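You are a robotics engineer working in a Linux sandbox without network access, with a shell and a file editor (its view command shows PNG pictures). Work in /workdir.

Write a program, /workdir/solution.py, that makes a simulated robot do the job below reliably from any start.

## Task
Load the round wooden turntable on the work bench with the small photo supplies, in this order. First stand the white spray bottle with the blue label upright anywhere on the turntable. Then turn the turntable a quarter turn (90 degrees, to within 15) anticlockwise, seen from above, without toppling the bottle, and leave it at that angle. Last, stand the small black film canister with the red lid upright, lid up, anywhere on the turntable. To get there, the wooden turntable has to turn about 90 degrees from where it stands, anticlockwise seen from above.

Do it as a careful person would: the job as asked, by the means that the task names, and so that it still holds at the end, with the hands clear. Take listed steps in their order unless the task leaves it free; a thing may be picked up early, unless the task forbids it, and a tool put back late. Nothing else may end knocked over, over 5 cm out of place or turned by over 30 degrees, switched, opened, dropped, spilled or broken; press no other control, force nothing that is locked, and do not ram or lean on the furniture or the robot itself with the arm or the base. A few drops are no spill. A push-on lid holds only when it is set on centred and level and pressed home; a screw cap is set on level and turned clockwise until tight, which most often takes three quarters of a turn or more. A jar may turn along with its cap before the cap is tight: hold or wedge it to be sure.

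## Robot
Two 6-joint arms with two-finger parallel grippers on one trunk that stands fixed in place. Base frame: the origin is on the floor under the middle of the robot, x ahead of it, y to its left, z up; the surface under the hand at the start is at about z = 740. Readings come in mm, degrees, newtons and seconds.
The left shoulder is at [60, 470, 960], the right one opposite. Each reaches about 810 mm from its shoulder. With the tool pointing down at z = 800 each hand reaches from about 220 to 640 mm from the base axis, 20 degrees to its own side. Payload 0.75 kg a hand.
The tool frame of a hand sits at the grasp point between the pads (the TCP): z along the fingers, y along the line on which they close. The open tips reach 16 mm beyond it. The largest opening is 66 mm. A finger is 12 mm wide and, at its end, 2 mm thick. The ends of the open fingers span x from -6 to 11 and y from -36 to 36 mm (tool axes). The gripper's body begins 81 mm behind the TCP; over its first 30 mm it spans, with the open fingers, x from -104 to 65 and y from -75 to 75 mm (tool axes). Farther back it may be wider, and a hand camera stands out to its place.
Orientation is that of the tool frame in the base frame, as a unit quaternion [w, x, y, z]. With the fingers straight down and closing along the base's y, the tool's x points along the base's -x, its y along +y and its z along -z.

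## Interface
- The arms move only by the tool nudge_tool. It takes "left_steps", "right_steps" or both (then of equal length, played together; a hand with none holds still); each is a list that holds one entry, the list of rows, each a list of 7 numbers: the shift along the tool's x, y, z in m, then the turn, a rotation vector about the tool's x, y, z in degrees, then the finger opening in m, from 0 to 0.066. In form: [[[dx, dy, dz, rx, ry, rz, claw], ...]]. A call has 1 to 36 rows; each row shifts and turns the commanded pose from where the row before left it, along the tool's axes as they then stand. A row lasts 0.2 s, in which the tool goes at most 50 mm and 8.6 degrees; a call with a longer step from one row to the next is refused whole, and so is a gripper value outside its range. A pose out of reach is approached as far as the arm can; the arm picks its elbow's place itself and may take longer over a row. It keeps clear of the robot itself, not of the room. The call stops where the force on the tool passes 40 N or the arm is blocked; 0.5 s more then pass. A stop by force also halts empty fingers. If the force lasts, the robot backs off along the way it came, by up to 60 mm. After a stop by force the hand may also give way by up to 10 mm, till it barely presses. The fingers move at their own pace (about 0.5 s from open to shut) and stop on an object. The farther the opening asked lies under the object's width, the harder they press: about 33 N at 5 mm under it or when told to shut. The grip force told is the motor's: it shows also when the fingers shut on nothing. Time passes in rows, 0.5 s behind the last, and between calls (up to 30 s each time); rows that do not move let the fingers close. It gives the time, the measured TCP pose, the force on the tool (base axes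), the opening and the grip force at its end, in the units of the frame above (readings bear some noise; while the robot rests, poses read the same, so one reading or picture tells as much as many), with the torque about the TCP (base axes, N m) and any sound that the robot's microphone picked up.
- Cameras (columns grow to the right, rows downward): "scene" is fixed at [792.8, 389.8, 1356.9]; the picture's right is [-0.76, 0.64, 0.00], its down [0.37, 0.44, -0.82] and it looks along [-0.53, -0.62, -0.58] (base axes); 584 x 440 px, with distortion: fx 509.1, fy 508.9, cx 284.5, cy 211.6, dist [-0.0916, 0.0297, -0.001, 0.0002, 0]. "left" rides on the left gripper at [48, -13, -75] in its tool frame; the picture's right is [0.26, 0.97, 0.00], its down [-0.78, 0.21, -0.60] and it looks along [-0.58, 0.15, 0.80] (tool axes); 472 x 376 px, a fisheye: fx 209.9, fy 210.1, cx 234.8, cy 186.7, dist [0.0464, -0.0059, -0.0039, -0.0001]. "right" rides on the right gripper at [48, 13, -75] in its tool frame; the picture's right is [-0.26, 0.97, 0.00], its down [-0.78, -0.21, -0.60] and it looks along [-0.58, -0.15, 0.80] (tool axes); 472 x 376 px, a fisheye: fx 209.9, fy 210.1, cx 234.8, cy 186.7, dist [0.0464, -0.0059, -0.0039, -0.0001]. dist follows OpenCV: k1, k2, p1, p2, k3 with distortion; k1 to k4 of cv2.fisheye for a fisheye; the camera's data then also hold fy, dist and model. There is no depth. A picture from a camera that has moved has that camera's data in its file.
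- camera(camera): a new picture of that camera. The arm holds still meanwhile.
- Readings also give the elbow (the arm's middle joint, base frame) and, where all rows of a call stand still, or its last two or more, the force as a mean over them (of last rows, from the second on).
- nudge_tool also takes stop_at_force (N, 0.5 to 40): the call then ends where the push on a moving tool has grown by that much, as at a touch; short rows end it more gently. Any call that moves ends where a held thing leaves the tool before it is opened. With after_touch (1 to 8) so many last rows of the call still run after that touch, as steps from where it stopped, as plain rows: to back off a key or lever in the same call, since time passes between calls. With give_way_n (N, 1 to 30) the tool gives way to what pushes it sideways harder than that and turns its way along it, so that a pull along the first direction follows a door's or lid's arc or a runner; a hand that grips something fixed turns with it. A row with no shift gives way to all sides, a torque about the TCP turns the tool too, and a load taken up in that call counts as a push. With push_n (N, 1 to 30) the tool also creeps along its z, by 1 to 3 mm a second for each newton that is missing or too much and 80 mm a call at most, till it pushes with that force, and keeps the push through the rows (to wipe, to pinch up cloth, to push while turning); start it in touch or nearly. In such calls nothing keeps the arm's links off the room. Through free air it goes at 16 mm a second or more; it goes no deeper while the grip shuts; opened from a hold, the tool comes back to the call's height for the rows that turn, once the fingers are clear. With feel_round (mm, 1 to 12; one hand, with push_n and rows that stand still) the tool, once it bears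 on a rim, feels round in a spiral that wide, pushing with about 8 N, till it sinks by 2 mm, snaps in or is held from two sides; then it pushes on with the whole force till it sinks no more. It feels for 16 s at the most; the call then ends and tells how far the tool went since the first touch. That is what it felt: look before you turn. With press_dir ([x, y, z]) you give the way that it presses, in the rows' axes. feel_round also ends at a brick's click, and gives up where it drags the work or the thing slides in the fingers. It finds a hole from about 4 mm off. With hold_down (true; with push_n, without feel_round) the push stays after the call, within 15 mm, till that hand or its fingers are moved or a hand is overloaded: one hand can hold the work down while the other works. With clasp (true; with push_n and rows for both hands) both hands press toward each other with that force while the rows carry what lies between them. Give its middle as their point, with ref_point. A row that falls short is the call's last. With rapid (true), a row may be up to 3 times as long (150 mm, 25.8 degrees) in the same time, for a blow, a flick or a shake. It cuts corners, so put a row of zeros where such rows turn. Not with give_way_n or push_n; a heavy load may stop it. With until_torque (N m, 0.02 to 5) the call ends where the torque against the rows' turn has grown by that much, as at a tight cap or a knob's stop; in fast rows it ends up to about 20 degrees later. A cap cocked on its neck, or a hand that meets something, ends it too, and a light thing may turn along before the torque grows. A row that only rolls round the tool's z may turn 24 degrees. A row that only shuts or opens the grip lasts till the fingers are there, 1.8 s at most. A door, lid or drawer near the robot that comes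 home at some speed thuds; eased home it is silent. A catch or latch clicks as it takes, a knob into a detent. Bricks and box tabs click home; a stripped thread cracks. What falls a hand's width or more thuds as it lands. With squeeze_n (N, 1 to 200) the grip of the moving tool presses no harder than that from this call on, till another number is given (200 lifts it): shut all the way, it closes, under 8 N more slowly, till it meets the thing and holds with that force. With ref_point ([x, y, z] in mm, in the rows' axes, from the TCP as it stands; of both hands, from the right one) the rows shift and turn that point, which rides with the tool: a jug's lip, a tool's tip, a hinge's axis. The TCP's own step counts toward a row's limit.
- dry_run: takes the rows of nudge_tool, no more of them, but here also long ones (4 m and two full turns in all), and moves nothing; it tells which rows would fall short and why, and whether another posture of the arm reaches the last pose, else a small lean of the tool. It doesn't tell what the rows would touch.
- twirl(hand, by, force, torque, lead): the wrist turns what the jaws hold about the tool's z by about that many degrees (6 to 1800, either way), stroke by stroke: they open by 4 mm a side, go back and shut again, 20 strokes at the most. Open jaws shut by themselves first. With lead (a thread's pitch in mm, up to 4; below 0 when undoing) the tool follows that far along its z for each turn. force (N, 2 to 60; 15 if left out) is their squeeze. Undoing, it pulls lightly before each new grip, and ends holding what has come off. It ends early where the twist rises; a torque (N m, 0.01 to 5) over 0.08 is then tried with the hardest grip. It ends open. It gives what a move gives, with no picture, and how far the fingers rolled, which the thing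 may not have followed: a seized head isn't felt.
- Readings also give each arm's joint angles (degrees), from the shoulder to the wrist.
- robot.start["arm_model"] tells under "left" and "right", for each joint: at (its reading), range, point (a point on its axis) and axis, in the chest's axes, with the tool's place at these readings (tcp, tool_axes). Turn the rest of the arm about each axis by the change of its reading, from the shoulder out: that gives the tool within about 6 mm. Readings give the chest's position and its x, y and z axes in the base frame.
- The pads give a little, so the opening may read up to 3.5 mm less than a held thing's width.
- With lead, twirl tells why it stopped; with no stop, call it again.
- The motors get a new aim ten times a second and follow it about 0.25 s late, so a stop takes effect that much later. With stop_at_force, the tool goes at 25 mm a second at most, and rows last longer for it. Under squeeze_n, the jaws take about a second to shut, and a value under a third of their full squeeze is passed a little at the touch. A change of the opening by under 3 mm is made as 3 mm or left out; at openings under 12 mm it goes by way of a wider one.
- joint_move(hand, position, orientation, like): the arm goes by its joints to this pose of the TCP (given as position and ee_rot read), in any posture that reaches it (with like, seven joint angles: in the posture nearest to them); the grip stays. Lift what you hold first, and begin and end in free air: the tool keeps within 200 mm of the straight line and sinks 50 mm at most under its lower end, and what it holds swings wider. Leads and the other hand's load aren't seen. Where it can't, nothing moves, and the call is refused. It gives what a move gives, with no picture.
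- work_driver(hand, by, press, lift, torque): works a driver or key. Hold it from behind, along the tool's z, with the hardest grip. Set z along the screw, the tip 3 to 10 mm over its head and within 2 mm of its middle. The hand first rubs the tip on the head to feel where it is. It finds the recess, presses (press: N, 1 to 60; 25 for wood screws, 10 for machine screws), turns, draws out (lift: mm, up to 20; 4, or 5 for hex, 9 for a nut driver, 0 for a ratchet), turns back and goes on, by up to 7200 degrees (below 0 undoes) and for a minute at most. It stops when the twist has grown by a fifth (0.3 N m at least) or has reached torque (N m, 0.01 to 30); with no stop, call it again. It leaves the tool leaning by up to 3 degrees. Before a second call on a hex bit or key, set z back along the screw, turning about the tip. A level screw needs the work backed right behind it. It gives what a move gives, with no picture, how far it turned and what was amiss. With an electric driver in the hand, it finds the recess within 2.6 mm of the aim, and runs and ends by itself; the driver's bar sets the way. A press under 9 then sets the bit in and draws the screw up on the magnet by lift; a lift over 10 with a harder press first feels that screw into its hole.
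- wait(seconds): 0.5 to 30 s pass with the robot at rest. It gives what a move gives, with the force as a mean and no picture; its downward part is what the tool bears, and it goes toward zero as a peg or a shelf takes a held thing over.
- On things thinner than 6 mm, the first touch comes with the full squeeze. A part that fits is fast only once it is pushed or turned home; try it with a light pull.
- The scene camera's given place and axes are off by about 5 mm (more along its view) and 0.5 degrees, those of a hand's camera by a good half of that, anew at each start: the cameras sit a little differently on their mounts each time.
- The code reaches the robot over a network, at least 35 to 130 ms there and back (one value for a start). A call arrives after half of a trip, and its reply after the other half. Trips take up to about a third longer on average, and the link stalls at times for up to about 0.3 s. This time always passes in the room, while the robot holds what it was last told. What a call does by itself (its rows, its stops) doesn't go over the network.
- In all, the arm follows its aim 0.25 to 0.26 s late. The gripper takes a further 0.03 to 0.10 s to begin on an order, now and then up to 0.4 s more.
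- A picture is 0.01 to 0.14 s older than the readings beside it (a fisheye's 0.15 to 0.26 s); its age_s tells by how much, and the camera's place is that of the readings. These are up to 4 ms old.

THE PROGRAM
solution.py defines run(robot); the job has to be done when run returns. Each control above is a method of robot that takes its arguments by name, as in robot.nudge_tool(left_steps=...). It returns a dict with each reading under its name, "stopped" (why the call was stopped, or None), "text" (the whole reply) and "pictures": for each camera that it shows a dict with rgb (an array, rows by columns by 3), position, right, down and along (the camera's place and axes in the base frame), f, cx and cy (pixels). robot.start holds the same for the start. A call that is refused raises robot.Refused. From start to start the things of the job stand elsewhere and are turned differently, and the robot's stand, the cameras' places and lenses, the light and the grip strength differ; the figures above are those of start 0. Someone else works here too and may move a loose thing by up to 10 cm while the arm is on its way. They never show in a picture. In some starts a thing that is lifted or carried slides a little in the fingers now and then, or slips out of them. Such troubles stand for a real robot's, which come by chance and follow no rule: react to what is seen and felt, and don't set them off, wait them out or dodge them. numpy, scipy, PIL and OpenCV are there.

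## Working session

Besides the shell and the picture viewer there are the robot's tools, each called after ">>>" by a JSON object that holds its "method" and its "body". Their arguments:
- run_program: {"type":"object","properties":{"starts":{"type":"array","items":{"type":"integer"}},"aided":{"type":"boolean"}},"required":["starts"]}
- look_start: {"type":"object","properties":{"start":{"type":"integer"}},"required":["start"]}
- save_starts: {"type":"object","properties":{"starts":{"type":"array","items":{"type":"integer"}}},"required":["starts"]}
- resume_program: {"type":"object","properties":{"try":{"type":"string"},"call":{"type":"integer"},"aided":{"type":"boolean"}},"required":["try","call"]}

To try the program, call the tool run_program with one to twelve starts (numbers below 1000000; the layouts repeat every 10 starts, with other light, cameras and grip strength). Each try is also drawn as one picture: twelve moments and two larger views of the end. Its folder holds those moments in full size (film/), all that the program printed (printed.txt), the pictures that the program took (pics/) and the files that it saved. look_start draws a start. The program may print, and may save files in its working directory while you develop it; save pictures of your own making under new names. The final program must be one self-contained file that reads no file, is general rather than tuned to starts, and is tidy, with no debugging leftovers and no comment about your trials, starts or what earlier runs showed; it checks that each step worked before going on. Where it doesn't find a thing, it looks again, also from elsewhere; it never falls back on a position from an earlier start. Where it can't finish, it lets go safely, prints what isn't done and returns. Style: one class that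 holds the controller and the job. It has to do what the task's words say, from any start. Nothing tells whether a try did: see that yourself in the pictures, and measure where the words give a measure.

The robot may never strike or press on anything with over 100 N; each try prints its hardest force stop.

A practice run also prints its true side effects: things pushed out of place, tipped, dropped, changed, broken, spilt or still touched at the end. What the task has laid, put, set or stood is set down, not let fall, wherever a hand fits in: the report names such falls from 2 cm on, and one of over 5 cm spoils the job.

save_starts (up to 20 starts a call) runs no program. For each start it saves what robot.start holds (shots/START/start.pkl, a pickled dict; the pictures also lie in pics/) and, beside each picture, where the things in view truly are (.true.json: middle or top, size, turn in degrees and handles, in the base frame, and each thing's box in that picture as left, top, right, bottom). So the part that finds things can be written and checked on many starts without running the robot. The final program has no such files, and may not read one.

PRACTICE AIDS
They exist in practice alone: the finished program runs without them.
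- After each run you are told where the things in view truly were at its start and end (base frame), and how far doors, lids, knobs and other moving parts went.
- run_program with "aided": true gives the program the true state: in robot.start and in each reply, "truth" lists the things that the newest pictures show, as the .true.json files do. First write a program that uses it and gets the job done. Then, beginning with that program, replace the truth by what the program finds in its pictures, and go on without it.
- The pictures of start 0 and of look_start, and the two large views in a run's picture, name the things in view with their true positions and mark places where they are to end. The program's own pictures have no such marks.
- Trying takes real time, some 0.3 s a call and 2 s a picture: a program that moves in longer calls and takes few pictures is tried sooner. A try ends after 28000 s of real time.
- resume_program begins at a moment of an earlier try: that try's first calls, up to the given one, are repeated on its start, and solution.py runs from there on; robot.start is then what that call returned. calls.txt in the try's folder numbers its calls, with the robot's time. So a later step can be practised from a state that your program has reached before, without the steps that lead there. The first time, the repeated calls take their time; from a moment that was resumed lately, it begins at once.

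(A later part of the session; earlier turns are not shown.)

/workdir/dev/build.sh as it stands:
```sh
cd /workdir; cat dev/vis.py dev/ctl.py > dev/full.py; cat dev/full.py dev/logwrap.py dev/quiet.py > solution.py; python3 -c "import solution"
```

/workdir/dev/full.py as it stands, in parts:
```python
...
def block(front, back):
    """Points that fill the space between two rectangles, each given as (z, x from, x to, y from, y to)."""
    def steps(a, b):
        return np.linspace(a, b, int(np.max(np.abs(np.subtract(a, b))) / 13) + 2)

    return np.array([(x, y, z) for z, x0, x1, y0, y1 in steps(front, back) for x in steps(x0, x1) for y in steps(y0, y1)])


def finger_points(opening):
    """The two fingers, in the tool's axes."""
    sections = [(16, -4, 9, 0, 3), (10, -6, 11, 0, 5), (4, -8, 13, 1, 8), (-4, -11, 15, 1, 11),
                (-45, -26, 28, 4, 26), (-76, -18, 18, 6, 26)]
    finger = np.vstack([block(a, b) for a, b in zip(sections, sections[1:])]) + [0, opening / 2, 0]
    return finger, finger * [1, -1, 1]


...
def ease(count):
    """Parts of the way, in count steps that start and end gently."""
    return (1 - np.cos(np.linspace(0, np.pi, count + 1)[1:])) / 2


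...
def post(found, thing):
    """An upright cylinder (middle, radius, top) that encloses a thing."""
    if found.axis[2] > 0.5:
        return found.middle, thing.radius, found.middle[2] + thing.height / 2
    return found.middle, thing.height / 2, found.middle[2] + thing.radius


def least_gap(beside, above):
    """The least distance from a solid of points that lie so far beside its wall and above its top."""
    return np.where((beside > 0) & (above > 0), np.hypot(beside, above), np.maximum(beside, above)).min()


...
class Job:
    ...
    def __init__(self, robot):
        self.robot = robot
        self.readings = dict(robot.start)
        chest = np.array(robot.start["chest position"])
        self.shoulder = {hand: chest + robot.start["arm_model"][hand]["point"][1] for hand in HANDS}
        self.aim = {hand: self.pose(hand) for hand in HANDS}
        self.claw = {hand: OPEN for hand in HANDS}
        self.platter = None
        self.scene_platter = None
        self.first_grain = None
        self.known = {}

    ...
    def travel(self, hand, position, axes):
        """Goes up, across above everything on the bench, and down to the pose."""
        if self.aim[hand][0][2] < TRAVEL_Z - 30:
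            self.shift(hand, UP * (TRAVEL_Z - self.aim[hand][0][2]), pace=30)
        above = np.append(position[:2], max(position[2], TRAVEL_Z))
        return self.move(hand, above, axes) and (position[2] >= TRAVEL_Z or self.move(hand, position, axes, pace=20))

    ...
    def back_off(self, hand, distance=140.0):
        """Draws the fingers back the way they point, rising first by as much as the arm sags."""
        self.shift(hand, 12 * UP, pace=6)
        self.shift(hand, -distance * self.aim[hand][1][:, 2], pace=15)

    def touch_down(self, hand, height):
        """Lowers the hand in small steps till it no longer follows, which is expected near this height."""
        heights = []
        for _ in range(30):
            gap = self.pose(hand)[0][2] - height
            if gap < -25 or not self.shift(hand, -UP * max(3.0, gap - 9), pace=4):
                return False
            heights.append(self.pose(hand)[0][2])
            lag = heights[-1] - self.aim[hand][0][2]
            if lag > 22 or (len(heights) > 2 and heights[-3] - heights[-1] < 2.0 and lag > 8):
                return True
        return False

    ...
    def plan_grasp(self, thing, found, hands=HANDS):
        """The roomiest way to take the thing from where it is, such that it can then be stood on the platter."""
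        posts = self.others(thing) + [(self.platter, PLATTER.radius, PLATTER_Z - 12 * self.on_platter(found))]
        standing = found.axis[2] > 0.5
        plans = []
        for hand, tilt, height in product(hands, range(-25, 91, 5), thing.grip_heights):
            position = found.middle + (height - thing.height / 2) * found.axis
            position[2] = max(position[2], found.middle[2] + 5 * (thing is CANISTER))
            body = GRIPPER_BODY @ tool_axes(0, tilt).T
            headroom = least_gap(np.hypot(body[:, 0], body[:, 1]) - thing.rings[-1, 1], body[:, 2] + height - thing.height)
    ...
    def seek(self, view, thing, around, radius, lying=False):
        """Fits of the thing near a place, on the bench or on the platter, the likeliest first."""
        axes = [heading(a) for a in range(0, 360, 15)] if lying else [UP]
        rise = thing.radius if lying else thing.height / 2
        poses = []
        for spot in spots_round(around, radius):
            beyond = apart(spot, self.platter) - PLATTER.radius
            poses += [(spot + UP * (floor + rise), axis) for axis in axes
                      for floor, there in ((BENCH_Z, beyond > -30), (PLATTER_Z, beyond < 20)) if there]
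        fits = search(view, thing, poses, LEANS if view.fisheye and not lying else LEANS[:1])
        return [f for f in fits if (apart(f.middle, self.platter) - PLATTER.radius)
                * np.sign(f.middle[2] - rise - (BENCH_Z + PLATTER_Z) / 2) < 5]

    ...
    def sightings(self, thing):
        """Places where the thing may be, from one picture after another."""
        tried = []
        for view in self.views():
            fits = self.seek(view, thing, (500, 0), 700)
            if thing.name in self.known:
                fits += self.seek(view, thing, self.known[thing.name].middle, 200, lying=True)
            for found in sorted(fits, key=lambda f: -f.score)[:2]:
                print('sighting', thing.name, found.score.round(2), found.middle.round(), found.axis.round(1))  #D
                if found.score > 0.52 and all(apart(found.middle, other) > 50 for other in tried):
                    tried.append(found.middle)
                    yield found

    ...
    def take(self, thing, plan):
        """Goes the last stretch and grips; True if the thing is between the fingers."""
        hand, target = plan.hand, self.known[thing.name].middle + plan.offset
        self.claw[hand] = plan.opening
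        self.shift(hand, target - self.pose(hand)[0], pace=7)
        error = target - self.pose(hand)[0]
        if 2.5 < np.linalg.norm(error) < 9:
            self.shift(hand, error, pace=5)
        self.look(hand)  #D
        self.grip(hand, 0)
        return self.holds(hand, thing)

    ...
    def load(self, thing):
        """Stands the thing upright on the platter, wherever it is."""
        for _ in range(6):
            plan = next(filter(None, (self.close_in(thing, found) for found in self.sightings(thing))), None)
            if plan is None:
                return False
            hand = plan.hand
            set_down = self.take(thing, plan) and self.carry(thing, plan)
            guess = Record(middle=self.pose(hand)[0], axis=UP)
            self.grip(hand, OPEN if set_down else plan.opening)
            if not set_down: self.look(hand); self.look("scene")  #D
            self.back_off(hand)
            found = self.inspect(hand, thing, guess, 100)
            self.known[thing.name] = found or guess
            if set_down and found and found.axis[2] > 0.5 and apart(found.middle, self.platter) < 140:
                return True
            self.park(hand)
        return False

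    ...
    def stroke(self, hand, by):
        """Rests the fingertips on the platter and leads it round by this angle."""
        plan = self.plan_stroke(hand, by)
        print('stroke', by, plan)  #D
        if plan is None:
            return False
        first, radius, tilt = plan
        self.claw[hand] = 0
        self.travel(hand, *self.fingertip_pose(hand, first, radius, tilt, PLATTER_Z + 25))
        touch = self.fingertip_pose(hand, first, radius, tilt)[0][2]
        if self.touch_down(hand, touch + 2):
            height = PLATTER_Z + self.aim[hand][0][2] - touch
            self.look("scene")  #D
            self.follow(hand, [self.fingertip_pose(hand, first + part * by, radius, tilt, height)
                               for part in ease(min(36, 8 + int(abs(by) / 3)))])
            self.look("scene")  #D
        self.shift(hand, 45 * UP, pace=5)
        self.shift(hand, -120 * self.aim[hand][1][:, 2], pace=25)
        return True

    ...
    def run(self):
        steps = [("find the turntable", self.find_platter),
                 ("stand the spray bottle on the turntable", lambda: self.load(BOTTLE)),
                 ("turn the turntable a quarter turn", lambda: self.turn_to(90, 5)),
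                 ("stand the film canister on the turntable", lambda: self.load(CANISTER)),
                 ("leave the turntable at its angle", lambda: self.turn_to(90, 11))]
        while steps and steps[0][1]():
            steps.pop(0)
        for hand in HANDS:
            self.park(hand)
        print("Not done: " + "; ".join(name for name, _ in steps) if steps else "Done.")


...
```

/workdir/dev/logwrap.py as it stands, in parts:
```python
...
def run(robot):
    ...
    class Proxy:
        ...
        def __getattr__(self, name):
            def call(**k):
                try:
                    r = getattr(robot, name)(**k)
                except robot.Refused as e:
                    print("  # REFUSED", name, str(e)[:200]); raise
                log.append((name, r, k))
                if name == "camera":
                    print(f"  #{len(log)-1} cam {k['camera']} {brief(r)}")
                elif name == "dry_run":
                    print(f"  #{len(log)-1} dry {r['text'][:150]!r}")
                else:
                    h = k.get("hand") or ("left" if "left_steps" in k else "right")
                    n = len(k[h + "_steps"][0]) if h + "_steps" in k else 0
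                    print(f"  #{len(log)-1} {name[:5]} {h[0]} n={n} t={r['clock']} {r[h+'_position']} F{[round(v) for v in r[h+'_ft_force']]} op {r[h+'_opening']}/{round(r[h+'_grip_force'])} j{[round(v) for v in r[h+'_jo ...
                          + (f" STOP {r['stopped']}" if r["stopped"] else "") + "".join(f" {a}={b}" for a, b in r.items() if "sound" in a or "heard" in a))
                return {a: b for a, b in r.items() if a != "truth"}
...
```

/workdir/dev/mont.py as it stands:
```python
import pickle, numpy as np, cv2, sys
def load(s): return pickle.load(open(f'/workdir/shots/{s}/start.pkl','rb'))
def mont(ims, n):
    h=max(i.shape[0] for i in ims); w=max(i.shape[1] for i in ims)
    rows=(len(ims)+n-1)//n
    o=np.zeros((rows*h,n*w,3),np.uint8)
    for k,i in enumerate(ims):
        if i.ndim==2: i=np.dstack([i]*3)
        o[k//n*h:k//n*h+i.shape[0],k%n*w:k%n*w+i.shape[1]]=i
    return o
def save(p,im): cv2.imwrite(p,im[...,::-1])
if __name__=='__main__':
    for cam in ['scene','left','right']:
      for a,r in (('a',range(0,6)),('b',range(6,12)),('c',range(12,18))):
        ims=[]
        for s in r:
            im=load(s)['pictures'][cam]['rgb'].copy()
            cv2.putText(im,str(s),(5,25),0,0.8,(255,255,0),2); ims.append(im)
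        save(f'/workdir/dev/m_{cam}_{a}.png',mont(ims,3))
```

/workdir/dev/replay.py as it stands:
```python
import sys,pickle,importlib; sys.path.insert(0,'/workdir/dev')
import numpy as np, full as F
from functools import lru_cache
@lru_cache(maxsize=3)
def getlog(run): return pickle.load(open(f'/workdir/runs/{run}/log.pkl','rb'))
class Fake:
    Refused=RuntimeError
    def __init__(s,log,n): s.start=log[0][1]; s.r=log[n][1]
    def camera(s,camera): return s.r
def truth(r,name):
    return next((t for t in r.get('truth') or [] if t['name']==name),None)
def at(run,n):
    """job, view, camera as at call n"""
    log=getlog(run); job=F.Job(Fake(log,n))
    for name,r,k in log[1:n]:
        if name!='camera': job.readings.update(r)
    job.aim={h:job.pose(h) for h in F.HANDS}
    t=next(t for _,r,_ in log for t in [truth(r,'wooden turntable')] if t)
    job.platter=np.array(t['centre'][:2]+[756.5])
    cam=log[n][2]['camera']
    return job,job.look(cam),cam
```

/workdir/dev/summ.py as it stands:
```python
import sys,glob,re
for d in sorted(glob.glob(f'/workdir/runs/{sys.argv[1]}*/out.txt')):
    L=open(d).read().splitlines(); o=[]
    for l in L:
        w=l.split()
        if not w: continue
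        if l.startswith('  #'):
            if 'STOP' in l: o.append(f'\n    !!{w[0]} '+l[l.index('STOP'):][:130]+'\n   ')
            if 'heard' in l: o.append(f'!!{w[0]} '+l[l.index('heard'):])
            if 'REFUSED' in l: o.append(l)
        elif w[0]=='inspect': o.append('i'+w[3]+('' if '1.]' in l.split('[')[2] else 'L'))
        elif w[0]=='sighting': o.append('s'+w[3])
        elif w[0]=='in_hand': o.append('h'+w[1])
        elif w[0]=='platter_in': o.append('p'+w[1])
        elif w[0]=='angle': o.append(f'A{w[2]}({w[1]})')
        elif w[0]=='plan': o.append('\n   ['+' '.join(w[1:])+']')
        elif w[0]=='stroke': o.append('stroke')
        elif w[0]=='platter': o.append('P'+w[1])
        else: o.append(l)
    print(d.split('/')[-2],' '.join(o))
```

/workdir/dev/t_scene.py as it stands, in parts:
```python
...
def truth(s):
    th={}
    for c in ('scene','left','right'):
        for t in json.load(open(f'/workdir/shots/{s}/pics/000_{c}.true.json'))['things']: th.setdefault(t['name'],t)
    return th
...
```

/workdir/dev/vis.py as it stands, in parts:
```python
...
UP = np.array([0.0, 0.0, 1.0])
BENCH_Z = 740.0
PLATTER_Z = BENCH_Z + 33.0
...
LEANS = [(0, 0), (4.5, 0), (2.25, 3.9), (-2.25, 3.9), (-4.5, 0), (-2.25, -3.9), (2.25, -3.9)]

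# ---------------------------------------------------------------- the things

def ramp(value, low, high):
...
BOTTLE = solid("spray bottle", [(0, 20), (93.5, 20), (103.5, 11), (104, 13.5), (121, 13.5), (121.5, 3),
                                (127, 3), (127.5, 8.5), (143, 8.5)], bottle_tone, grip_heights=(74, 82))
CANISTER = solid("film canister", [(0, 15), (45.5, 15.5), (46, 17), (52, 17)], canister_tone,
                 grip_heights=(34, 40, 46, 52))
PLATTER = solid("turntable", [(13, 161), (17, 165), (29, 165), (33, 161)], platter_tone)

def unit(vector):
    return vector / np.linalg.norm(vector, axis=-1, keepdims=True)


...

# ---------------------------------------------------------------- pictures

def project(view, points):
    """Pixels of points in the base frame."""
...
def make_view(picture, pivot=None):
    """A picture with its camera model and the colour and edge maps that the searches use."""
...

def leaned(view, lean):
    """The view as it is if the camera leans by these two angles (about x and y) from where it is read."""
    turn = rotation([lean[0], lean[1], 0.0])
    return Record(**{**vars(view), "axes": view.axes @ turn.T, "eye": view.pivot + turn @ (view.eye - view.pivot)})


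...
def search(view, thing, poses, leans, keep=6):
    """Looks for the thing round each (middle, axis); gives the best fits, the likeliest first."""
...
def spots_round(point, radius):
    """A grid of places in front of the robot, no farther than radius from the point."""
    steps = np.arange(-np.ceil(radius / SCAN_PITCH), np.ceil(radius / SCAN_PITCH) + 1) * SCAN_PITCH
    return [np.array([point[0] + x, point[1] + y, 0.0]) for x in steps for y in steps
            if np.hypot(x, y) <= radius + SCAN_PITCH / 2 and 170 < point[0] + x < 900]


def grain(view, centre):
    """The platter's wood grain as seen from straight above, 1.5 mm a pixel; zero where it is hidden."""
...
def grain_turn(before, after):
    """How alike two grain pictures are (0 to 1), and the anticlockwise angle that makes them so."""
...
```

View /workdir/dev/z.png

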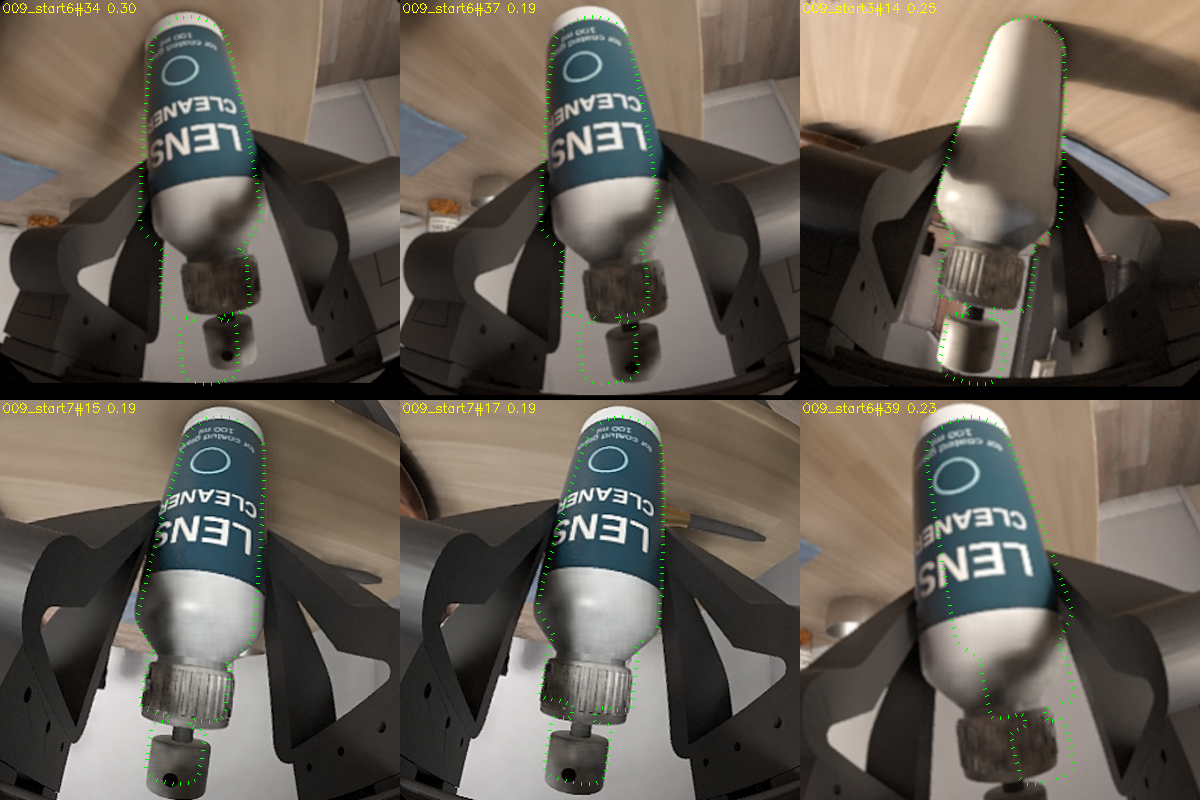

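```bash
cd /workdir && cp dev/ctl.py dev/ctl_v1.py && cp dev/vis.py dev/vis_v1.py && cat > dev/ctl.py <<'E'


# ---------------------------------------------------------------- the arm and its gripper

HANDS = ("left", "right")
OPEN = 66.0
UPPER_ARM, FOREARM, TOOL_LENGTH = 306.0, 300.0, 200.0
EASY_SPAN, FULL_SPAN = 555.0, 590.0
BEAM_FRONT, BEAM_TOP = 195.0, 850.0
TRAVEL_Z = 1000.0


def block(front, back):
    """Points that fill the space between two rectangles, each given as (z, x from, x to, y from, y to)."""
    def steps(a, b):
        return np.linspace(a, b, int(np.max(np.abs(np.subtract(a, b))) / 17) + 2)

    return np.array([(x, y, z) for z, x0, x1, y0, y1 in steps(front, back)
                     for x in steps(x0, x1) for y in steps(y0, y1)])


def finger_points(opening):
    """The two fingers, in the tool's axes."""
    sections = [(16, -4, 9, 0, 3), (10, -6, 11, 0, 5), (4, -8, 13, 1, 8), (-4, -11, 15, 1, 11),
                (-45, -26, 28, 4, 26), (-76, -18, 18, 6, 26)]
    finger = np.vstack([block(a, b) for a, b in zip(sections, sections[1:])]) + [0, opening / 2, 0]
    return finger, finger * [1, -1, 1]


GRIPPER_BODY = np.vstack([
    block((-78, -19, 19, -75, 75), (-100, -19, 19, -75, 75)),      # rail
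    block((-72, 19, 60, -25, 25), (-95, 19, 65, -25, 25)),         # hand camera
    block((-88, -40, -19, -26, 26), (-137, -40, 20, -26, 26)),     # motor
    block((-95, -104, -40, -26, 26), (-137, -118, -40, -26, 26)),  # bracket
    block((-137, -32, 32, -32, 32), (-230, -32, 32, -32, 32))])    # wrist


@lru_cache(maxsize=None)
def gripper_points(opening):
    return np.vstack([GRIPPER_BODY, *finger_points(opening)])


def tool_axes(azimuth, tilt, sway=0.0):
    """A tool that points down, tilted towards the azimuth and swayed about that direction."""
    return Rotation.from_euler("ZXY", [azimuth, sway, 180 - tilt], degrees=True).as_matrix()


def ease(count):
    """Parts of the way, in count steps that start and end gently."""
    return (1 - np.cos(np.linspace(0, np.pi, count + 1)[1:])) / 2


def post(found, thing, margin):
    """An upright cylinder (middle, radius, top) that encloses a thing."""
    radius, rise = (thing.radius, thing.height / 2) if upright(found) else (thing.height / 2, thing.radius)
    return found.middle, radius + margin, found.middle[2] + rise + margin / 3


def least_gap(beside, above):
    """The least distance from a solid of points that lie so far beside its wall and above its top."""
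    return np.where((beside > 0) & (above > 0), np.hypot(beside, above), np.maximum(beside, above)).min()


def crowding(gap):
    """What it costs to come this near to an obstacle or a limit."""
    return max(0.0, 25.0 - gap) ** 2 / 50.0 if gap > 0 else np.inf


def cheapest(plans, further_cost):
    """The plan of least cost, where the further cost takes long to work out; None if none is possible."""
    best, least = None, np.inf
    for plan in sorted(plans, key=lambda plan: plan.cost):
        if plan.cost >= least:
            break
        cost = plan.cost + further_cost(plan)
        if cost < least:
            best, least = Record(**{**vars(plan), "cost": cost}), cost
    return best


class Job:
    """The controller and the job. A pose is the TCP's position (mm) with the matrix of the tool's axes."""

    def __init__(self, robot):
        self.robot = robot
        self.readings = dict(robot.start)
        chest = np.array(robot.start["chest position"])
        self.shoulder = {hand: chest + robot.start["arm_model"][hand]["point"][1] for hand in HANDS}
        self.aim = {hand: self.pose(hand) for hand in HANDS}
        self.claw = {hand: OPEN for hand in HANDS}
        self.platter = None
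        self.first_grains = []
        self.angle = 0.0
        self.known = {}

    # ------------------------------------------------------------ moving

    def pose(self, hand):
        w, x, y, z = self.readings[hand + "_ee_rot"]
        return np.array(self.readings[hand + "_position"], float), Rotation.from_quat([x, y, z, w]).as_matrix()

    def facing(self, hand, position, tilt, swing=0.0):
        """The pose that tilts away from the shoulder, or by swing degrees to the left of that."""
        return position, tool_axes(bearing(position - self.shoulder[hand]) + swing, tilt)

    def wrist(self, hand, pose):
        """The wrist's place, counted from the shoulder."""
        return pose[0] - TOOL_LENGTH * pose[1][:, 2] - self.shoulder[hand]

    def polar(self, hand, pose):
        """A pose as (distance, height, azimuth, swing, tilt, sway) about the shoulder."""
        position, axes = pose
        azimuth = bearing(position - self.shoulder[hand])
        swing, sway, pitch = Rotation.from_matrix(rotation(-azimuth * UP) @ axes).as_euler("ZXY", degrees=True)
        return np.array([apart(position, self.shoulder[hand]), position[2], azimuth, swing, 180 - pitch % 360, sway])

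    def cartesian(self, hand, polar):
        """The pose of these polar values, drawn in towards the shoulder as far as the reach demands."""
        distance, height, azimuth, swing, tilt, sway = polar
        position = at_height(self.shoulder[hand] + distance * heading(azimuth), height)
        axes = tool_axes(azimuth + swing, tilt, sway)
        wrist = self.wrist(hand, (position, axes))
        span = np.interp(height, [TRAVEL_Z - 100, TRAVEL_Z], [FULL_SPAN, EASY_SPAN])
        excess = np.hypot(*wrist[:2]) - np.sqrt(span**2 - wrist[2] ** 2)
        return position - max(excess, 0) * heading(bearing(wrist)), axes

    def path(self, hand, start, end, pace=30.0):
        """Poses that ease from one pose to another at about pace mm a row, swinging round the shoulder."""
        start = self.polar(hand, start)
        change = self.polar(hand, end) - start
        length = np.linalg.norm([*change[:2], np.radians(change[2]) * (start[0] + max(change[0], 0))])
        turn = abs(change[2] + change[3]) + np.abs(change[4:]).sum()
        return [self.cartesian(hand, start + part * change) for part in ease(int(max(length / pace, turn / 5.4)) + 1)]

    def follow(self, hand, poses):
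        """Commands the poses, one a row; False if the robot stopped or fell short."""
        for first in range(0, len(poses), 36):
            rows, (last, last_axes) = [], self.aim[hand]
            for position, axes in poses[first:first + 36]:
                turn = Rotation.from_matrix(last_axes.T @ axes).as_rotvec(degrees=True)
                rows.append(np.r_[(position - last) @ last_axes / 1000, turn, self.claw[hand] / 1000].tolist())
                last, last_axes = position, axes
            reply = self.robot.nudge_tool(**{hand + "_steps": [rows]})
            self.readings.update(reply)
            if reply["stopped"] or any("out of reach" in name for name in reply):
                self.aim[hand] = self.pose(hand)
                return False
            self.aim[hand] = last, last_axes
        return True

    def move(self, hand, pose, pace=30.0):
        """Goes to the pose. A stretched arm's own friction can set off the force stop; it then goes on."""
        for _ in range(5):
            if self.follow(hand, self.path(hand, self.aim[hand], pose, pace)):
                return True
            stretched = np.linalg.norm(self.wrist(hand, self.aim[hand])) > EASY_SPAN
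            if not (stretched and "force" in (self.readings["stopped"] or "")):
                break
        return False

    def shift(self, hand, by, pace=10.0):
        position, axes = self.aim[hand]
        return self.move(hand, (position + by, axes), pace)

    def travel(self, hand, pose):
        """Goes up, across above everything on the bench, and down to the pose."""
        position, axes = pose
        rise = TRAVEL_Z - self.aim[hand][0][2]
        return (rise < 15 or self.shift(hand, rise * UP, pace=25)) \
            and self.move(hand, (at_height(position, max(position[2], TRAVEL_Z)), axes)) \
            and (position[2] >= TRAVEL_Z or self.move(hand, pose, pace=20))

    def park(self, hand, inward=15.0):
        position = self.shoulder[hand] + 280 * heading(inward if hand == "right" else -inward) + 70 * UP
        if np.linalg.norm(self.aim[hand][0] - position) > 5:
            self.travel(hand, self.facing(hand, position, 20))

    def grip(self, hand, opening):
        self.claw[hand] = opening
        self.follow(hand, [self.aim[hand]])

    def holds(self, hand, thing):
        return abs(self.readings[hand + "_opening"] - 2 * thing.radius + 2) < 7

    def back_off(self, hand, distance=140.0):
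        """Draws the fingers back the way they point, rising first by as much as the arm sags."""
        self.shift(hand, 12 * UP, pace=6)
        self.shift(hand, -distance * self.aim[hand][1][:, 2], pace=15)

    def touch_down(self, hand, height):
        """Lowers the hand in small steps till it no longer follows, which is expected near this height."""
        heights = []
        for _ in range(30):
            gap = self.pose(hand)[0][2] - height
            if gap < -25 or not self.shift(hand, -UP * max(3.0, gap - 9), pace=4):
                return False
            heights.append(self.pose(hand)[0][2])
            lag, push = heights[-1] - self.aim[hand][0][2], self.readings[hand + "_ft_force"][2]
            stalled = len(heights) > 2 and heights[-3] - heights[-1] < 2.0
            if push > 22 or (stalled and (lag > 8 or push > 14)):
                return True
        return False

    # ------------------------------------------------------------ planning

    def risk(self, hand, pose, opening, posts):
        """A cost for how near a pose comes to the arm's limits, the bench, the robot's own beam and the posts."""
        position, axes = pose
        wrist = self.wrist(hand, pose)
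        span = np.linalg.norm(wrist)
        if span >= FULL_SPAN:
            return np.inf
        azimuth, slope = bearing(wrist), np.arcsin(wrist[2] / span)
        slope += np.arccos((span**2 + UPPER_ARM**2 - FOREARM**2) / (2 * span * UPPER_ARM))
        elbow = UPPER_ARM * (np.cos(slope) * heading(azimuth) + np.sin(slope) * UP)
        ahead, side = (wrist - elbow) / FOREARM, heading(azimuth + 90)
        joint = np.array([np.cross(side, ahead), side, ahead]) @ axes
        roll, bend, twist = np.degrees(np.arctan2([joint[1, 2], np.hypot(*joint[:2, 2]), joint[2, 1]],
                                                  [joint[0, 2], joint[2, 2], -joint[2, 0]]))
        gaps = [0.7 * (FULL_SPAN - span), elbow[2] - 48, np.hypot(*wrist[:2]) - 120,
                140 - abs(roll), 2 * (bend - 7), 2 * (124 - bend), 170 - abs(twist)]
        forearm = self.shoulder[hand] + np.linspace(elbow, wrist, 15)
        for points, girth in ((gripper_points(opening) @ axes.T + position, 0), (forearm, 38)):
            gaps.append(points[:, 2].min() - girth - BENCH_Z + 12)
            gaps.append(least_gap(points[:, 0] - BEAM_FRONT, points[:, 2] - BEAM_TOP) - girth + 4)
            gaps += [least_gap(apart(points, middle) - radius, points[:, 2] - top) - girth
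                     for middle, radius, top in posts]
        return sum(map(crowding, gaps))

    def posts(self, but=None):
        """The things known so far, as obstacles."""
        return [post(self.known[thing.name], thing, 20) for thing in (BOTTLE, CANISTER)
                if thing is not but and thing.name in self.known]

    def nearest_hand(self):
        return min(HANDS, key=lambda hand: apart(self.platter, self.shoulder[hand]))

    def spots(self, hand, thing, tilt, height):
        """Poses that stand the thing on the platter, when it is held at this tilt and height.

        The bottle is best off where the quarter turn takes it away from the robot, the canister near the arm.
        """
        best = self.platter + (45 * heading(bearing(self.platter) - 90) if thing is BOTTLE else
                               90 * heading(bearing(self.shoulder[hand] - self.platter)))
        posts = self.posts(but=thing) + [(self.platter, PLATTER.radius, PLATTER_Z - 12)]
        spots = []
        for x, y, swing in product(range(-180, 181, 30), range(-180, 181, 30), range(-90, 91, 30)):
            position = at_height(best + [x, y, 0], PLATTER_Z + height)
            if apart(position, self.platter) < 115:
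                pose = self.facing(hand, position, tilt, swing)
                cost = self.risk(hand, pose, OPEN, posts) + np.hypot(x, y) / 50 + abs(swing) / 40
                spots.append(Record(pose=pose, cost=cost))
        return spots

    def plan_carry(self, hand, thing, start, spots):
        """The spot to carry the thing to and the lift above it: low if the way is free, else over the bottle."""
        posts = self.posts(but=thing)

        def way(plan):
            position, axes = plan.pose
            above = position + plan.lift * UP
            poses = self.path(hand, (at_height(start[0], above[2]), start[1]), (above, axes), pace=25)
            poses += [(position - distance * axes[:, 2], axes) for distance in (50, 100)]
            return max(self.risk(hand, pose, 2 * thing.radius, posts) for pose in poses)

        return cheapest([Record(pose=spot.pose, lift=lift, cost=spot.cost + extra) for spot in spots
                         for lift, extra in ((24, 0), (BOTTLE.height + 30, 15))], way)

    def plan_grasp(self, thing, found):
        """The roomiest way to take the thing from where it is, such that it can then be stood on the platter."""
        posts = self.posts(but=thing) + [(self.platter, PLATTER.radius, PLATTER_Z - 12 * self.on_platter(found))]
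        spots = lru_cache(maxsize=None)(lambda hand, tilt, height: self.spots(hand, thing, tilt, height))
        plans = []
        for hand, tilt, height in product(HANDS, range(-25, 81, 5), thing.grip_heights):
            position = found.middle + (height - thing.height / 2) * found.axis
            position[2] = max(position[2], found.middle[2] + 22 - thing.radius)
            x, y, z = (GRIPPER_BODY @ tool_axes(0, tilt).T).T
            headroom = least_gap(np.hypot(x, y) - thing.rings[-1, 1], z + height - thing.height)
            cost = crowding(3 * (headroom - 10)) + abs(tilt - 30) / 15 + (height - thing.grip_heights[0]) ** 2 / 80
            for swing in range(-90, 91, 10) if upright(found) else (-20, 0, 20):
                pose = self.facing(hand, position, tilt, swing) if upright(found) else \
                    (position, tool_axes(bearing(found.axis), tilt - 90, swing))
                plans += [Record(hand=hand, offset=position - found.middle, axes=pose[1], tilt=tilt, height=height,
                                 swing=swing,  #D
                                 opening=opening,
                                 cost=cost + self.risk(hand, pose, opening, posts) + abs(swing) / 20 + extra)
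                          for opening, extra in ((OPEN, 0), (2 * thing.radius + 16, 1))]

        def further(plan):
            position = found.middle + plan.offset
            cost = self.risk(plan.hand, (position - 80 * plan.axes[:, 2], plan.axes), OPEN, posts)
            carry = cost < np.inf and self.plan_carry(plan.hand, thing, (position, plan.axes),
                                                      spots(plan.hand, plan.tilt, plan.height))
            return cost + carry.cost if carry else np.inf

        return cheapest(plans, further)

    # ------------------------------------------------------------ seeing

    def look(self, camera):
        picture = self.robot.camera(camera=camera)["pictures"][camera]
        if camera == "scene":
            return make_view(picture)
        position, axes = self.pose(camera)
        view = make_view(picture, position)
        for finger in finger_points(self.readings[camera + "_opening"]):
            pixels = project(view, finger @ axes.T + position)
            cv2.fillConvexPoly(view.clear, cv2.convexHull(pixels.astype(np.int32)), 0)
        return view

    def views(self):
        """Pictures of the bench: the scene camera's, and the hand cameras' from several places."""
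        yield self.look("scene")
        for inward, hand in product((15, 50, -10), HANDS):
            self.park(hand, inward)
            yield self.look(hand)
            yield self.look("scene")

    def on_platter(self, found):
        return apart(found.middle, self.platter) < PLATTER.radius

    def seek(self, view, thing, around, radius, axes=(UP,)):
        """Fits of the thing near a place, on the bench or on the platter, the likeliest first."""
        rise = thing.height / 2 if axes[0][2] > 0.5 else thing.radius
        poses = []
        for spot in spots_round(around, radius):
            beyond = apart(spot, self.platter) - PLATTER.radius
            poses += [(at_height(spot, floor + rise), axis) for axis in axes
                      for floor, there in ((BENCH_Z, beyond > -30), (PLATTER_Z, beyond < 20)) if there]
        fits = search(view, thing, poses, LEANS if view.fisheye and len(axes) == 1 else LEANS[:1])
        return [found for found in fits if (apart(found.middle, self.platter) - PLATTER.radius)
                * np.sign(found.middle[2] - rise - (BENCH_Z + PLATTER_Z) / 2) < 5]

    def seek_platter(self, view, around, radius):
        """The platter's fit near a place; None if it does not show well."""
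        poses = [(at_height(spot, PLATTER_Z - PLATTER.height / 2), UP) for spot in spots_round(around, radius)]
        found = search(view, PLATTER, poses, LEANS if view.fisheye else LEANS[:1], keep=3)[0]
        print('platter_in', found.score.round(2), found.middle.round(), found.lean.round(1))  #D
        return found if found.score > 0.45 else None

    def aligned(self, view):
        """The view, corrected so that it shows the platter where that is known to be; None if it does not show it."""
        found = self.seek_platter(view, self.platter, 100)
        return found and leaned(view, found.lean, self.platter - found.middle)

    def look_at_platter(self, side=0.0):
        """Brings a hand's camera over the platter's near side and takes the platter's place from there."""
        hand = self.nearest_hand()
        position = self.platter + 110 * heading(bearing(self.shoulder[hand] - self.platter) + side)
        self.park(HANDS[hand == "left"])
        self.claw[hand] = OPEN
        self.travel(hand, self.facing(hand, at_height(position, TRAVEL_Z), 25))
        view = self.look(hand)
        found = self.seek_platter(view, self.platter, 100)
        if found:
            self.platter = found.middle
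        return found and leaned(view, found.lean)

    def platter_views(self):
        """Pictures that show the platter, beginning with those that take the least moving."""
        def unhindered():
            for hand in HANDS:
                self.park(hand)
            return self.aligned(self.look("scene"))

        ways = (lambda: self.aligned(self.look("scene")), unhindered, self.look_at_platter,
                lambda: self.look_at_platter(50), lambda: self.look_at_platter(-50))
        return filter(None, (way() for way in ways))

    def find_platter(self):
        """Finds the platter, checks it from above and notes how its wood grain lies."""
        for view in self.views():
            found = self.seek_platter(view, (500, 0), 600)
            if found:
                self.platter = found.middle
                if close := self.look_at_platter():
                    self.first_grains = [grain(leaned(view, found.lean), found.middle), grain(close, self.platter)]
                    return True
        return False

    def measure_angle(self):
        """Reads from the wood grain how far the platter has turned in all; False if no picture tells."""
        for view, first in ((view, first) for view in self.platter_views() for first in self.first_grains):
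            likeness, angle = grain_turn(first, grain(view, self.platter))
            print('angle', likeness.round(2), angle)  #D
            if likeness > 0.4:
                for found in filter(self.on_platter, self.known.values()):
                    found.middle = self.platter + rotation((angle - self.angle) * UP) @ (found.middle - self.platter)
                self.angle = angle
                return True
        return False

    def is_loaded(self, found):
        return upright(found) and apart(found.middle, self.platter) < 135

    def stands(self, thing):
        """Whether the thing is seen to stand on the platter."""
        for view in self.platter_views():
            for found in self.seek(view, thing, self.platter, 140)[:1]:
                print('stands', thing.name, found.score.round(2), found.middle.round())  #D
                if found.score > 0.5 and self.is_loaded(found):
                    self.known[thing.name] = found
                    return True
        return False

    def sightings(self, thing):
        """Places where the thing may be, from one picture after another."""
        tried = []
        for view in self.views():
            view = (not view.fisheye and self.aligned(view)) or view
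            fits = self.seek(view, thing, (500, 0), 700)
            if thing.name in self.known:
                fits += self.seek(view, thing, self.known[thing.name].middle, 200, LYING)
            for found in sorted(fits, key=lambda found: -found.score)[:2]:
                print('sighting', thing.name, found.score.round(2), found.middle.round(), found.axis.round(1))  #D
                if found.score > 0.5 and sum(apart(found.middle, other) < 50 for other in tried) < 2:
                    tried.append(found.middle)
                    yield found

    def inspect(self, hand, thing, guess):
        """The thing, standing or lying, as the hand's camera sees it near the guess; None if it is not there."""
        view = self.look(hand)
        fits = self.seek(view, thing, guess.middle, 130)[:1]
        if not (upright(guess) and fits and fits[0].score > 0.55):
            fits += self.seek(view, thing, guess.middle, 130, LYING)[:1]
        for f in fits: print('inspect', thing.name, f.score.round(2), f.middle.round(1), f.axis.round(1), f.lean.round(1))  #D
        return max((found for found in fits if found.score > 0.45),
                   key=lambda found: found.score + 0.1 * upright(found), default=None)

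    def track(self, hand, thing, guess):
        """The thing's place from close by; None if it is no longer at the guess."""
        fits = self.seek(self.look(hand), thing, guess.middle, 80, [guess.axis])
        for f in fits[:1]: print('inspect', thing.name, f.score.round(2), f.middle.round(1), f.axis.round(1), f.lean.round(1))  #D
        return next((found for found in fits[:1] if found.score > 0.33 and apart(found.middle, guess.middle) < 30), None)

    # ------------------------------------------------------------ taking and setting down

    def close_in(self, thing, found):
        """Steers open fingers up to the thing by the hand's camera; gives the plan, or None if it is not there."""
        for _ in range(4):
            plan = self.plan_grasp(thing, found)
            if plan is None:
                return None
            print('plan', plan.hand, plan.tilt, plan.swing, plan.height, plan.opening, round(plan.cost, 1))  #D
            hand, back = plan.hand, -plan.axes[:, 2]
            hover = found.middle + plan.offset + at_height(150 * back, max(150 * back[2], 125))
            self.park(HANDS[hand == "left"])
            self.claw[hand] = OPEN
            go = self.travel if np.linalg.norm(hover - self.aim[hand][0]) > 60 else self.move
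            go(hand, (hover, plan.axes))
            guess, found = found, self.inspect(hand, thing, found)
            if found is None:
                return None
            self.known[thing.name] = found
            if apart(found.middle, guess.middle) > 35 or found.axis @ guess.axis < 0.99:
                continue
            for distance in (80, 40):
                self.move(hand, (found.middle + plan.offset + distance * back, plan.axes), pace=15)
                closer = self.track(hand, thing, found)
                if closer is None:
                    self.back_off(hand, 140 - distance)
                    break
                found = self.known[thing.name] = closer
            else:
                return plan
        return None

    def take(self, thing, plan):
        """Goes the last stretch and grips; True if the thing is between the fingers."""
        hand, target = plan.hand, self.known[thing.name].middle + plan.offset
        self.claw[hand] = plan.opening
        self.shift(hand, target - self.pose(hand)[0], pace=7)
        error = target - self.pose(hand)[0]
        if 2.5 < np.linalg.norm(error) < 15:
            self.shift(hand, error, pace=5)
        print('take', error.round(1), (target - self.pose(hand)[0]).round(1))  #D
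        if np.linalg.norm(target - self.pose(hand)[0]) > 10:
            return False
        self.look(hand)  #D
        self.grip(hand, 0)
        return self.holds(hand, thing)

    def carry(self, thing, plan):
        """Lifts the held thing, brings it over the platter and sets it down; False if that went wrong."""
        hand, start = plan.hand, self.pose(plan.hand)
        way = self.plan_carry(hand, thing, start, self.spots(hand, thing, plan.tilt, plan.height))
        if way is None:
            return False
        position, axes = way.pose
        print('carry', (position - self.platter).round(), self.polar(hand, way.pose)[3].round(), way.lift, round(way.cost, 1))  #D
        level = position[2] + way.lift
        self.look(hand)  #D
        going = self.shift(hand, UP * (level + 8 - self.aim[hand][0][2]))
        if going and self.pose(hand)[0][2] < level - 5:
            going = self.shift(hand, UP * (level - self.pose(hand)[0][2]))
        self.look(hand)  #D
        going = going and self.move(hand, (at_height(position, self.aim[hand][0][2]), axes), pace=18)
        self.look(hand)  #D
        if not self.holds(hand, thing):
            return False
        over_platter = apart(self.pose(hand)[0], self.platter) < PLATTER.radius
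        self.touch_down(hand, position[2] if over_platter else start[0][2])
        self.shift(hand, 6 * UP, pace=4)
        self.look(hand)  #D
        return going and self.holds(hand, thing)

    def load(self, thing):
        """Stands the thing upright on the platter, wherever it is."""
        for _ in range(6):
            if thing.name in self.known and self.on_platter(self.known[thing.name]) and self.stands(thing):
                return True
            plan = next(filter(None, (self.close_in(thing, found) for found in self.sightings(thing))), None)
            if plan is None:
                return False
            hand = plan.hand
            set_down = self.take(thing, plan) and self.carry(thing, plan)
            guess = Record(middle=self.pose(hand)[0], axis=UP)
            self.grip(hand, OPEN if set_down else plan.opening)
            self.back_off(hand)
            found = self.inspect(hand, thing, guess)
            self.known[thing.name] = found or guess
            if set_down and found and self.is_loaded(found):
                return True
            self.park(hand)
        return False

    # ------------------------------------------------------------ turning

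    def fingertip_pose(self, hand, stroke, part, height=PLATTER_Z):
        """The pose that has the shut fingers' tip this part of the way along a stroke."""
        tip = at_height(self.platter + stroke.radius * heading(stroke.end - (1 - part) * stroke.by), height)
        axes = self.facing(hand, tip, stroke.tilt)[1]
        return tip - axes @ [7, 0, 16], axes

    def plan_stroke(self, hand, by):
        """A fingertip stroke that keeps clear of what rides on the platter.

        The tip is drawn towards the shoulder as it lifts, so a stroke that ends nearest the shoulder is the most exact.
        """
        def risk(stroke, part):
            turn = rotation(part * by * UP)
            posts = [(self.platter + turn @ (middle - self.platter) if apart(middle, self.platter) < PLATTER.radius
                      else middle, radius, top) for middle, radius, top in self.posts()]
            return max(self.risk(hand, self.fingertip_pose(hand, stroke, part, PLATTER_Z + rise), 0, posts)
                       for rise in (-10, 45))

        near = bearing(self.shoulder[hand] - self.platter)
        strokes = [Record(by=by, end=near + end, radius=radius, tilt=tilt,
                          cost=abs(end - 0.15 * by) / 20 + abs(tilt - 20) / 20 + radius / 30)
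                   for end, radius, tilt in product(range(-120, 121, 10), (125, 138), range(0, 51, 10))]
        return cheapest(strokes, lambda stroke: max(risk(stroke, part) for part in np.linspace(0, 1, 5)))

    def stroke(self, by):
        """Rests the fingertips on the platter and leads it round by this angle."""
        hand = self.nearest_hand()
        stroke = self.plan_stroke(hand, by)
        print('stroke', stroke)  #D
        if stroke is None:
            return False
        self.claw[hand] = 0
        touch = self.fingertip_pose(hand, stroke, 0)[0][2]
        if self.travel(hand, self.fingertip_pose(hand, stroke, 0, PLATTER_Z + 25)) and self.touch_down(hand, touch + 2):
            height = PLATTER_Z + self.aim[hand][0][2] - touch
            self.follow(hand, [self.fingertip_pose(hand, stroke, part, height)
                               for part in ease(min(36, 8 + int(abs(by) / 3)))])
            self.look("scene")  #D
        self.shift(hand, 45 * UP, pace=5)
        self.shift(hand, -120 * self.aim[hand][1][:, 2], pace=25)
        return True

    def turn_to(self, goal, within):
        """Turns the platter till it is seen to stand at this angle from its first. It trails the soft arm a little."""
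        for _ in range(6):
            if abs(goal - self.angle) > within:
                self.look_at_platter()
                self.stroke(1.09 * (goal - self.angle))
            if not self.measure_angle():
                return False
            if abs(goal - self.angle) <= within:
                return True
        return False

    # ------------------------------------------------------------ the job

    def run(self):
        steps = [("find the turntable", self.find_platter),
                 ("stand the spray bottle on the turntable", lambda: self.load(BOTTLE)),
                 ("turn the turntable a quarter turn", lambda: self.turn_to(90, 5) and self.load(BOTTLE)),
                 ("stand the film canister on the turntable", lambda: self.load(CANISTER)),
                 ("check that all of it still holds",
                  lambda: self.turn_to(90, 11) and self.load(BOTTLE) and self.load(CANISTER))]
        while steps and steps[0][1]():
            steps.pop(0)
        for hand in HANDS:
            self.park(hand)
        print("Not done: " + "; ".join(name for name, _ in steps) if steps else "Done.")


def run(robot):
    Job(robot).run()
E
python3 - <<'E'
p='/workdir/dev/vis.py'; s=open(p).read()
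a=s.index('def unit(vector)'); b=s.index('# ---------------------------------------------------------------- pictures')
s=s[:a]+'''def upright(found):
    return found.axis[2] > 0.5


'''+s[b:]
s=s.replace('''# ---------------------------------------------------------------- the things
''','''# ---------------------------------------------------------------- geometry

def unit(vector):
    return vector / np.linalg.norm(vector, axis=-1, keepdims=True)


def rotation(degrees):
    """The matrix of a rotation vector."""
    return Rotation.from_rotvec(degrees, degrees=True).as_matrix()


def heading(degrees):
    return np.array([np.cos(np.radians(degrees)), np.sin(np.radians(degrees)), 0.0])


def bearing(vector):
    return np.degrees(np.arctan2(vector[1], vector[0]))


def apart(a, b):
    """Distance as seen from above."""
    return np.hypot(a[..., 0] - b[0], a[..., 1] - b[1])


def at_height(point, height):
    return np.array([point[0], point[1], height])


LYING = [heading(angle) for angle in range(0, 360, 15)]


# ---------------------------------------------------------------- the things
''')
s=s.replace('''def leaned(view, lean):
    """The view as it is if the camera leans by these two angles (about x and y) from where it is read."""
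    turn = rotation([lean[0], lean[1], 0.0])
    return Record(**{**vars(view), "axes": view.axes @ turn.T, "eye": view.pivot + turn @ (view.eye - view.pivot)})''','''def leaned(view, lean, shift=0.0):
    """The view as it is if the camera leans by these two angles (about x and y) and is shifted from where it is read."""
    turn, pivot = rotation([lean[0], lean[1], 0.0]), view.pivot + shift
    eye = pivot + turn @ (view.eye - view.pivot)
    return Record(**{**vars(view), "axes": view.axes @ turn.T, "eye": eye, "pivot": pivot})''')
open(p,'w').write(s)
p='/workdir/dev/logwrap.py'; s=open(p).read()
s=s.replace('''if "sound" in a or "heard" in a))''','''if "sound" in a or "heard" in a) + "".join(f" STOP short {b}" for a, b in r.items() if "out of reach" in a))''')
open(p,'w').write(s)
p='/workdir/dev/summ.py'; s=open(p).read()
s=s.replace("        elif w[0]=='in_hand'","        elif w[0]=='stands': o.append('S'+w[3])\n        elif w[0]=='take': pass\n        elif w[0]=='carry': o.append('c('+' '.join(w[1:]).replace('[ ','[').replace('.','',4)+')')\n        elif w[0]=='in_hand'").replace("elif w[0]=='platter_in': o.append('p'+w[1])","elif w[0]=='platter_in': o+=['p'+w[1]]*(float(w[1])<0.55)").replace("[:130]","[:90]")
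open(p,'w').write(s)
E
sh dev/build.sh; cat dev/t6.py
```

```text
from t_scene import truth,load
from full import *
import time
for s in range(10):
    j=Job(Record(start=load(s))); T=truth(s); j.platter=np.append(T['wooden turntable']['centre'][:2],756.5)
    for th,n in ((BOTTLE,'lens cleaner spray'),(CANISTER,'film canister')):
        t0=time.time(); p=j.plan_grasp(th,Record(middle=np.append(T[n]['centre'][:2],740+th.height/2),axis=UP))
        print(s,th.name,p and (p.hand,p.tilt,p.swing,p.height,int(p.opening),round(p.gap),round(float(p.cost),1),(j.plan_spot(p.hand,th,p.tilt,p.height)[1]-j.platter).round()[:2]),round(time.time()-t0,1))
        j.known[BOTTLE.name]=Record(middle=j.platter+[0,0,88],axis=UP)
    h=min(HANDS, key=lambda h: apart(j.platter, j.shoulder[h])); p=j.plan_stroke(h,90); print('    stroke',round(p[0]-bearing(j.shoulder[h]-j.platter)),p[1:])
```

```bash
cd /workdir/dev && cat > t6.py <<'E'
from t_scene import truth,load
from full import *
import time
def desc(j,th,f):
    t0=time.time(); p=j.plan_grasp(th,f)
    if not p: return None,None,f'NONE {time.time()-t0:.0f}s'
    w=j.plan_carry(p.hand,th,(f.middle+p.offset,p.axes),j.spots(p.hand,th,p.tilt,p.height))
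    return p,w,f"{p.hand[0]} t{p.tilt} s{p.swing} h{p.height} o{p.opening:.0f} c{p.cost:.1f} ->{(w.pose[0]-j.platter)[:2].round().astype(int)} s{j.polar(p.hand,w.pose)[3]:.0f} l{w.lift} c{w.cost:.1f} {time.time()-t0:.0f}s"
if __name__=='__main__':
  for s in range(10):
    j=Job(Record(start=load(s))); T=truth(s); j.platter=np.append(T['wooden turntable']['centre'][:2],756.5)
    p,w,a=desc(j,BOTTLE,Record(middle=np.append(T['lens cleaner spray']['centre'][:2],811.5),axis=UP))
    j.known[BOTTLE.name]=b=Record(middle=at_height(w.pose[0],844.5),axis=UP)
    h=j.nearest_hand(); k=j.plan_stroke(h,98)
    b.middle=j.platter+rotation(90*UP)@(b.middle-j.platter)
    c=desc(j,CANISTER,Record(middle=np.append(T['film canister']['centre'][:2],766),axis=UP))[2]
    print(s,a,'|',round(k.end-bearing(j.shoulder[h]-j.platter)),k.radius,k.tilt,round(k.cost,1),'|',c)
E
export OMP_NUM_THREADS=1 OPENBLAS_NUM_THREADS=1; python3 t6.py
```

```text
0 r t40 s0 h74 o66 c2.2 ->[-22 -39] s-30 l24 c1.0 0s | 10 138 10 5.3 | r t-10 s0 h34 o66 c5.2 ->[-111  -10] s60 l24 c2.3 4s
1 r t45 s-10 h74 o66 c2.3 ->[-17 -42] s-30 l24 c0.8 0s | 10 138 10 5.3 | r t5 s0 h34 o66 c2.6 ->[-105  -20] s-0 l24 c1.0 1s
2 l t30 s0 h74 o66 c0.2 ->[ 11 -44] s-0 l24 c0.0 0s | 10 125 20 4.4 | r t45 s20 h40 o66 c4.1 ->[-88 -69] s0 l24 c1.5 2sTraceback (most recent call last):
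  File "/workdir/dev/t6.py", line 17, in <module>
    print(s,a,'|',round(k.end-bearing(j.shoulder[h]-j.platter)),k.radius,k.tilt,round(k.cost,1),'|',c)
                        ^^^^^
AttributeError: 'NoneType' object has no attribute 'end'
```

```bash
cd /workdir/dev && cat > t8.py <<'E'
from replay import *
from full import *
rows=[]
for run in ['009_start3','009_start9','009_start2']:
    log=getlog(run); job=F.Job(Fake(log,0))
    for n,(name,r,k) in enumerate(log):
        if name!='nudge_tool': continue
        job.readings.update(r); h='left' if 'left_steps' in k else 'right'
        pose=job.pose(h); w=job.wrist(h,pose); span=np.linalg.norm(w)
        slope=np.arcsin(w[2]/span)+np.arccos((span**2+306**2-300**2)/(2*span*306))
        if span>555: rows.append((run[-1],n,round(span),round(306*np.sin(slope)),round(r[h+'_elbow'][2]-job.shoulder[h][2]),r[h+'_joint angles'][1],r[h+'_joint angles'][3],round(np.linalg.norm(r[h+'_ft_force'])),job.polar(h,pose)[[0,1,4]].round().tolist()))
for r in rows[::3]: print(*r)
E
python3 t8.py; grep -h "^stroke" ../runs/009_start[39]/out.txt
```

```text
3 38 592 107 106 58.4 35.9 34 [683.0, 869.0, 29.0]
3 42 590 106 105 58.6 37.4 17 [692.0, 865.0, 32.0]
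3 45 591 99 98 60.1 36.6 23 [683.0, 848.0, 29.0]
3 54 564 125 124 54.8 53.8 7 [635.0, 802.0, 21.0]
3 57 564 121 120 55.6 54.0 7 [634.0, 793.0, 21.0]
3 92 589 55 54 68.6 37.9 32 [699.0, 786.0, 44.0]
3 97 589 84 84 62.9 38.4 11 [693.0, 838.0, 42.0]
9 21 582 113 112 57.2 43.0 8 [694.0, 856.0, 35.0]
9 24 582 109 108 58.0 43.1 6 [694.0, 846.0, 35.0]
9 27 582 109 108 58.0 43.6 7 [695.0, 845.0, 35.0]
9 37 606 126 121 55.6 12.9 8 [631.0, 1004.0, 21.0]
9 40 565 122 121 55.4 53.4 8 [637.0, 799.0, 21.0]
9 43 565 120 119 55.9 53.5 10 [637.0, 794.0, 21.0]
9 78 586 45 45 70.4 40.8 6 [702.0, 770.0, 51.0]
2 3 557 229 229 30.4 57.9 15 [500.0, 998.0, -1.0]
2 68 587 91 91 61.5 39.6 14 [688.0, 821.0, 31.0]
2 71 587 87 87 62.3 40.1 13 [688.0, 810.0, 30.0]
2 74 587 84 84 62.9 39.7 14 [690.0, 807.0, 31.0]
2 77 588 84 83 63.1 39.0 12 [686.0, 806.0, 30.0]
stroke 91.0 (np.float64(-217.958999366971), 138, 20)
stroke 11.0 (np.float64(-148.2613638930534), 125, 20)
stroke 90.0 (np.float64(-216.48762774820185), 125, 20)
stroke 10.0 (np.float64(-146.61291185520247), 125, 20)
```

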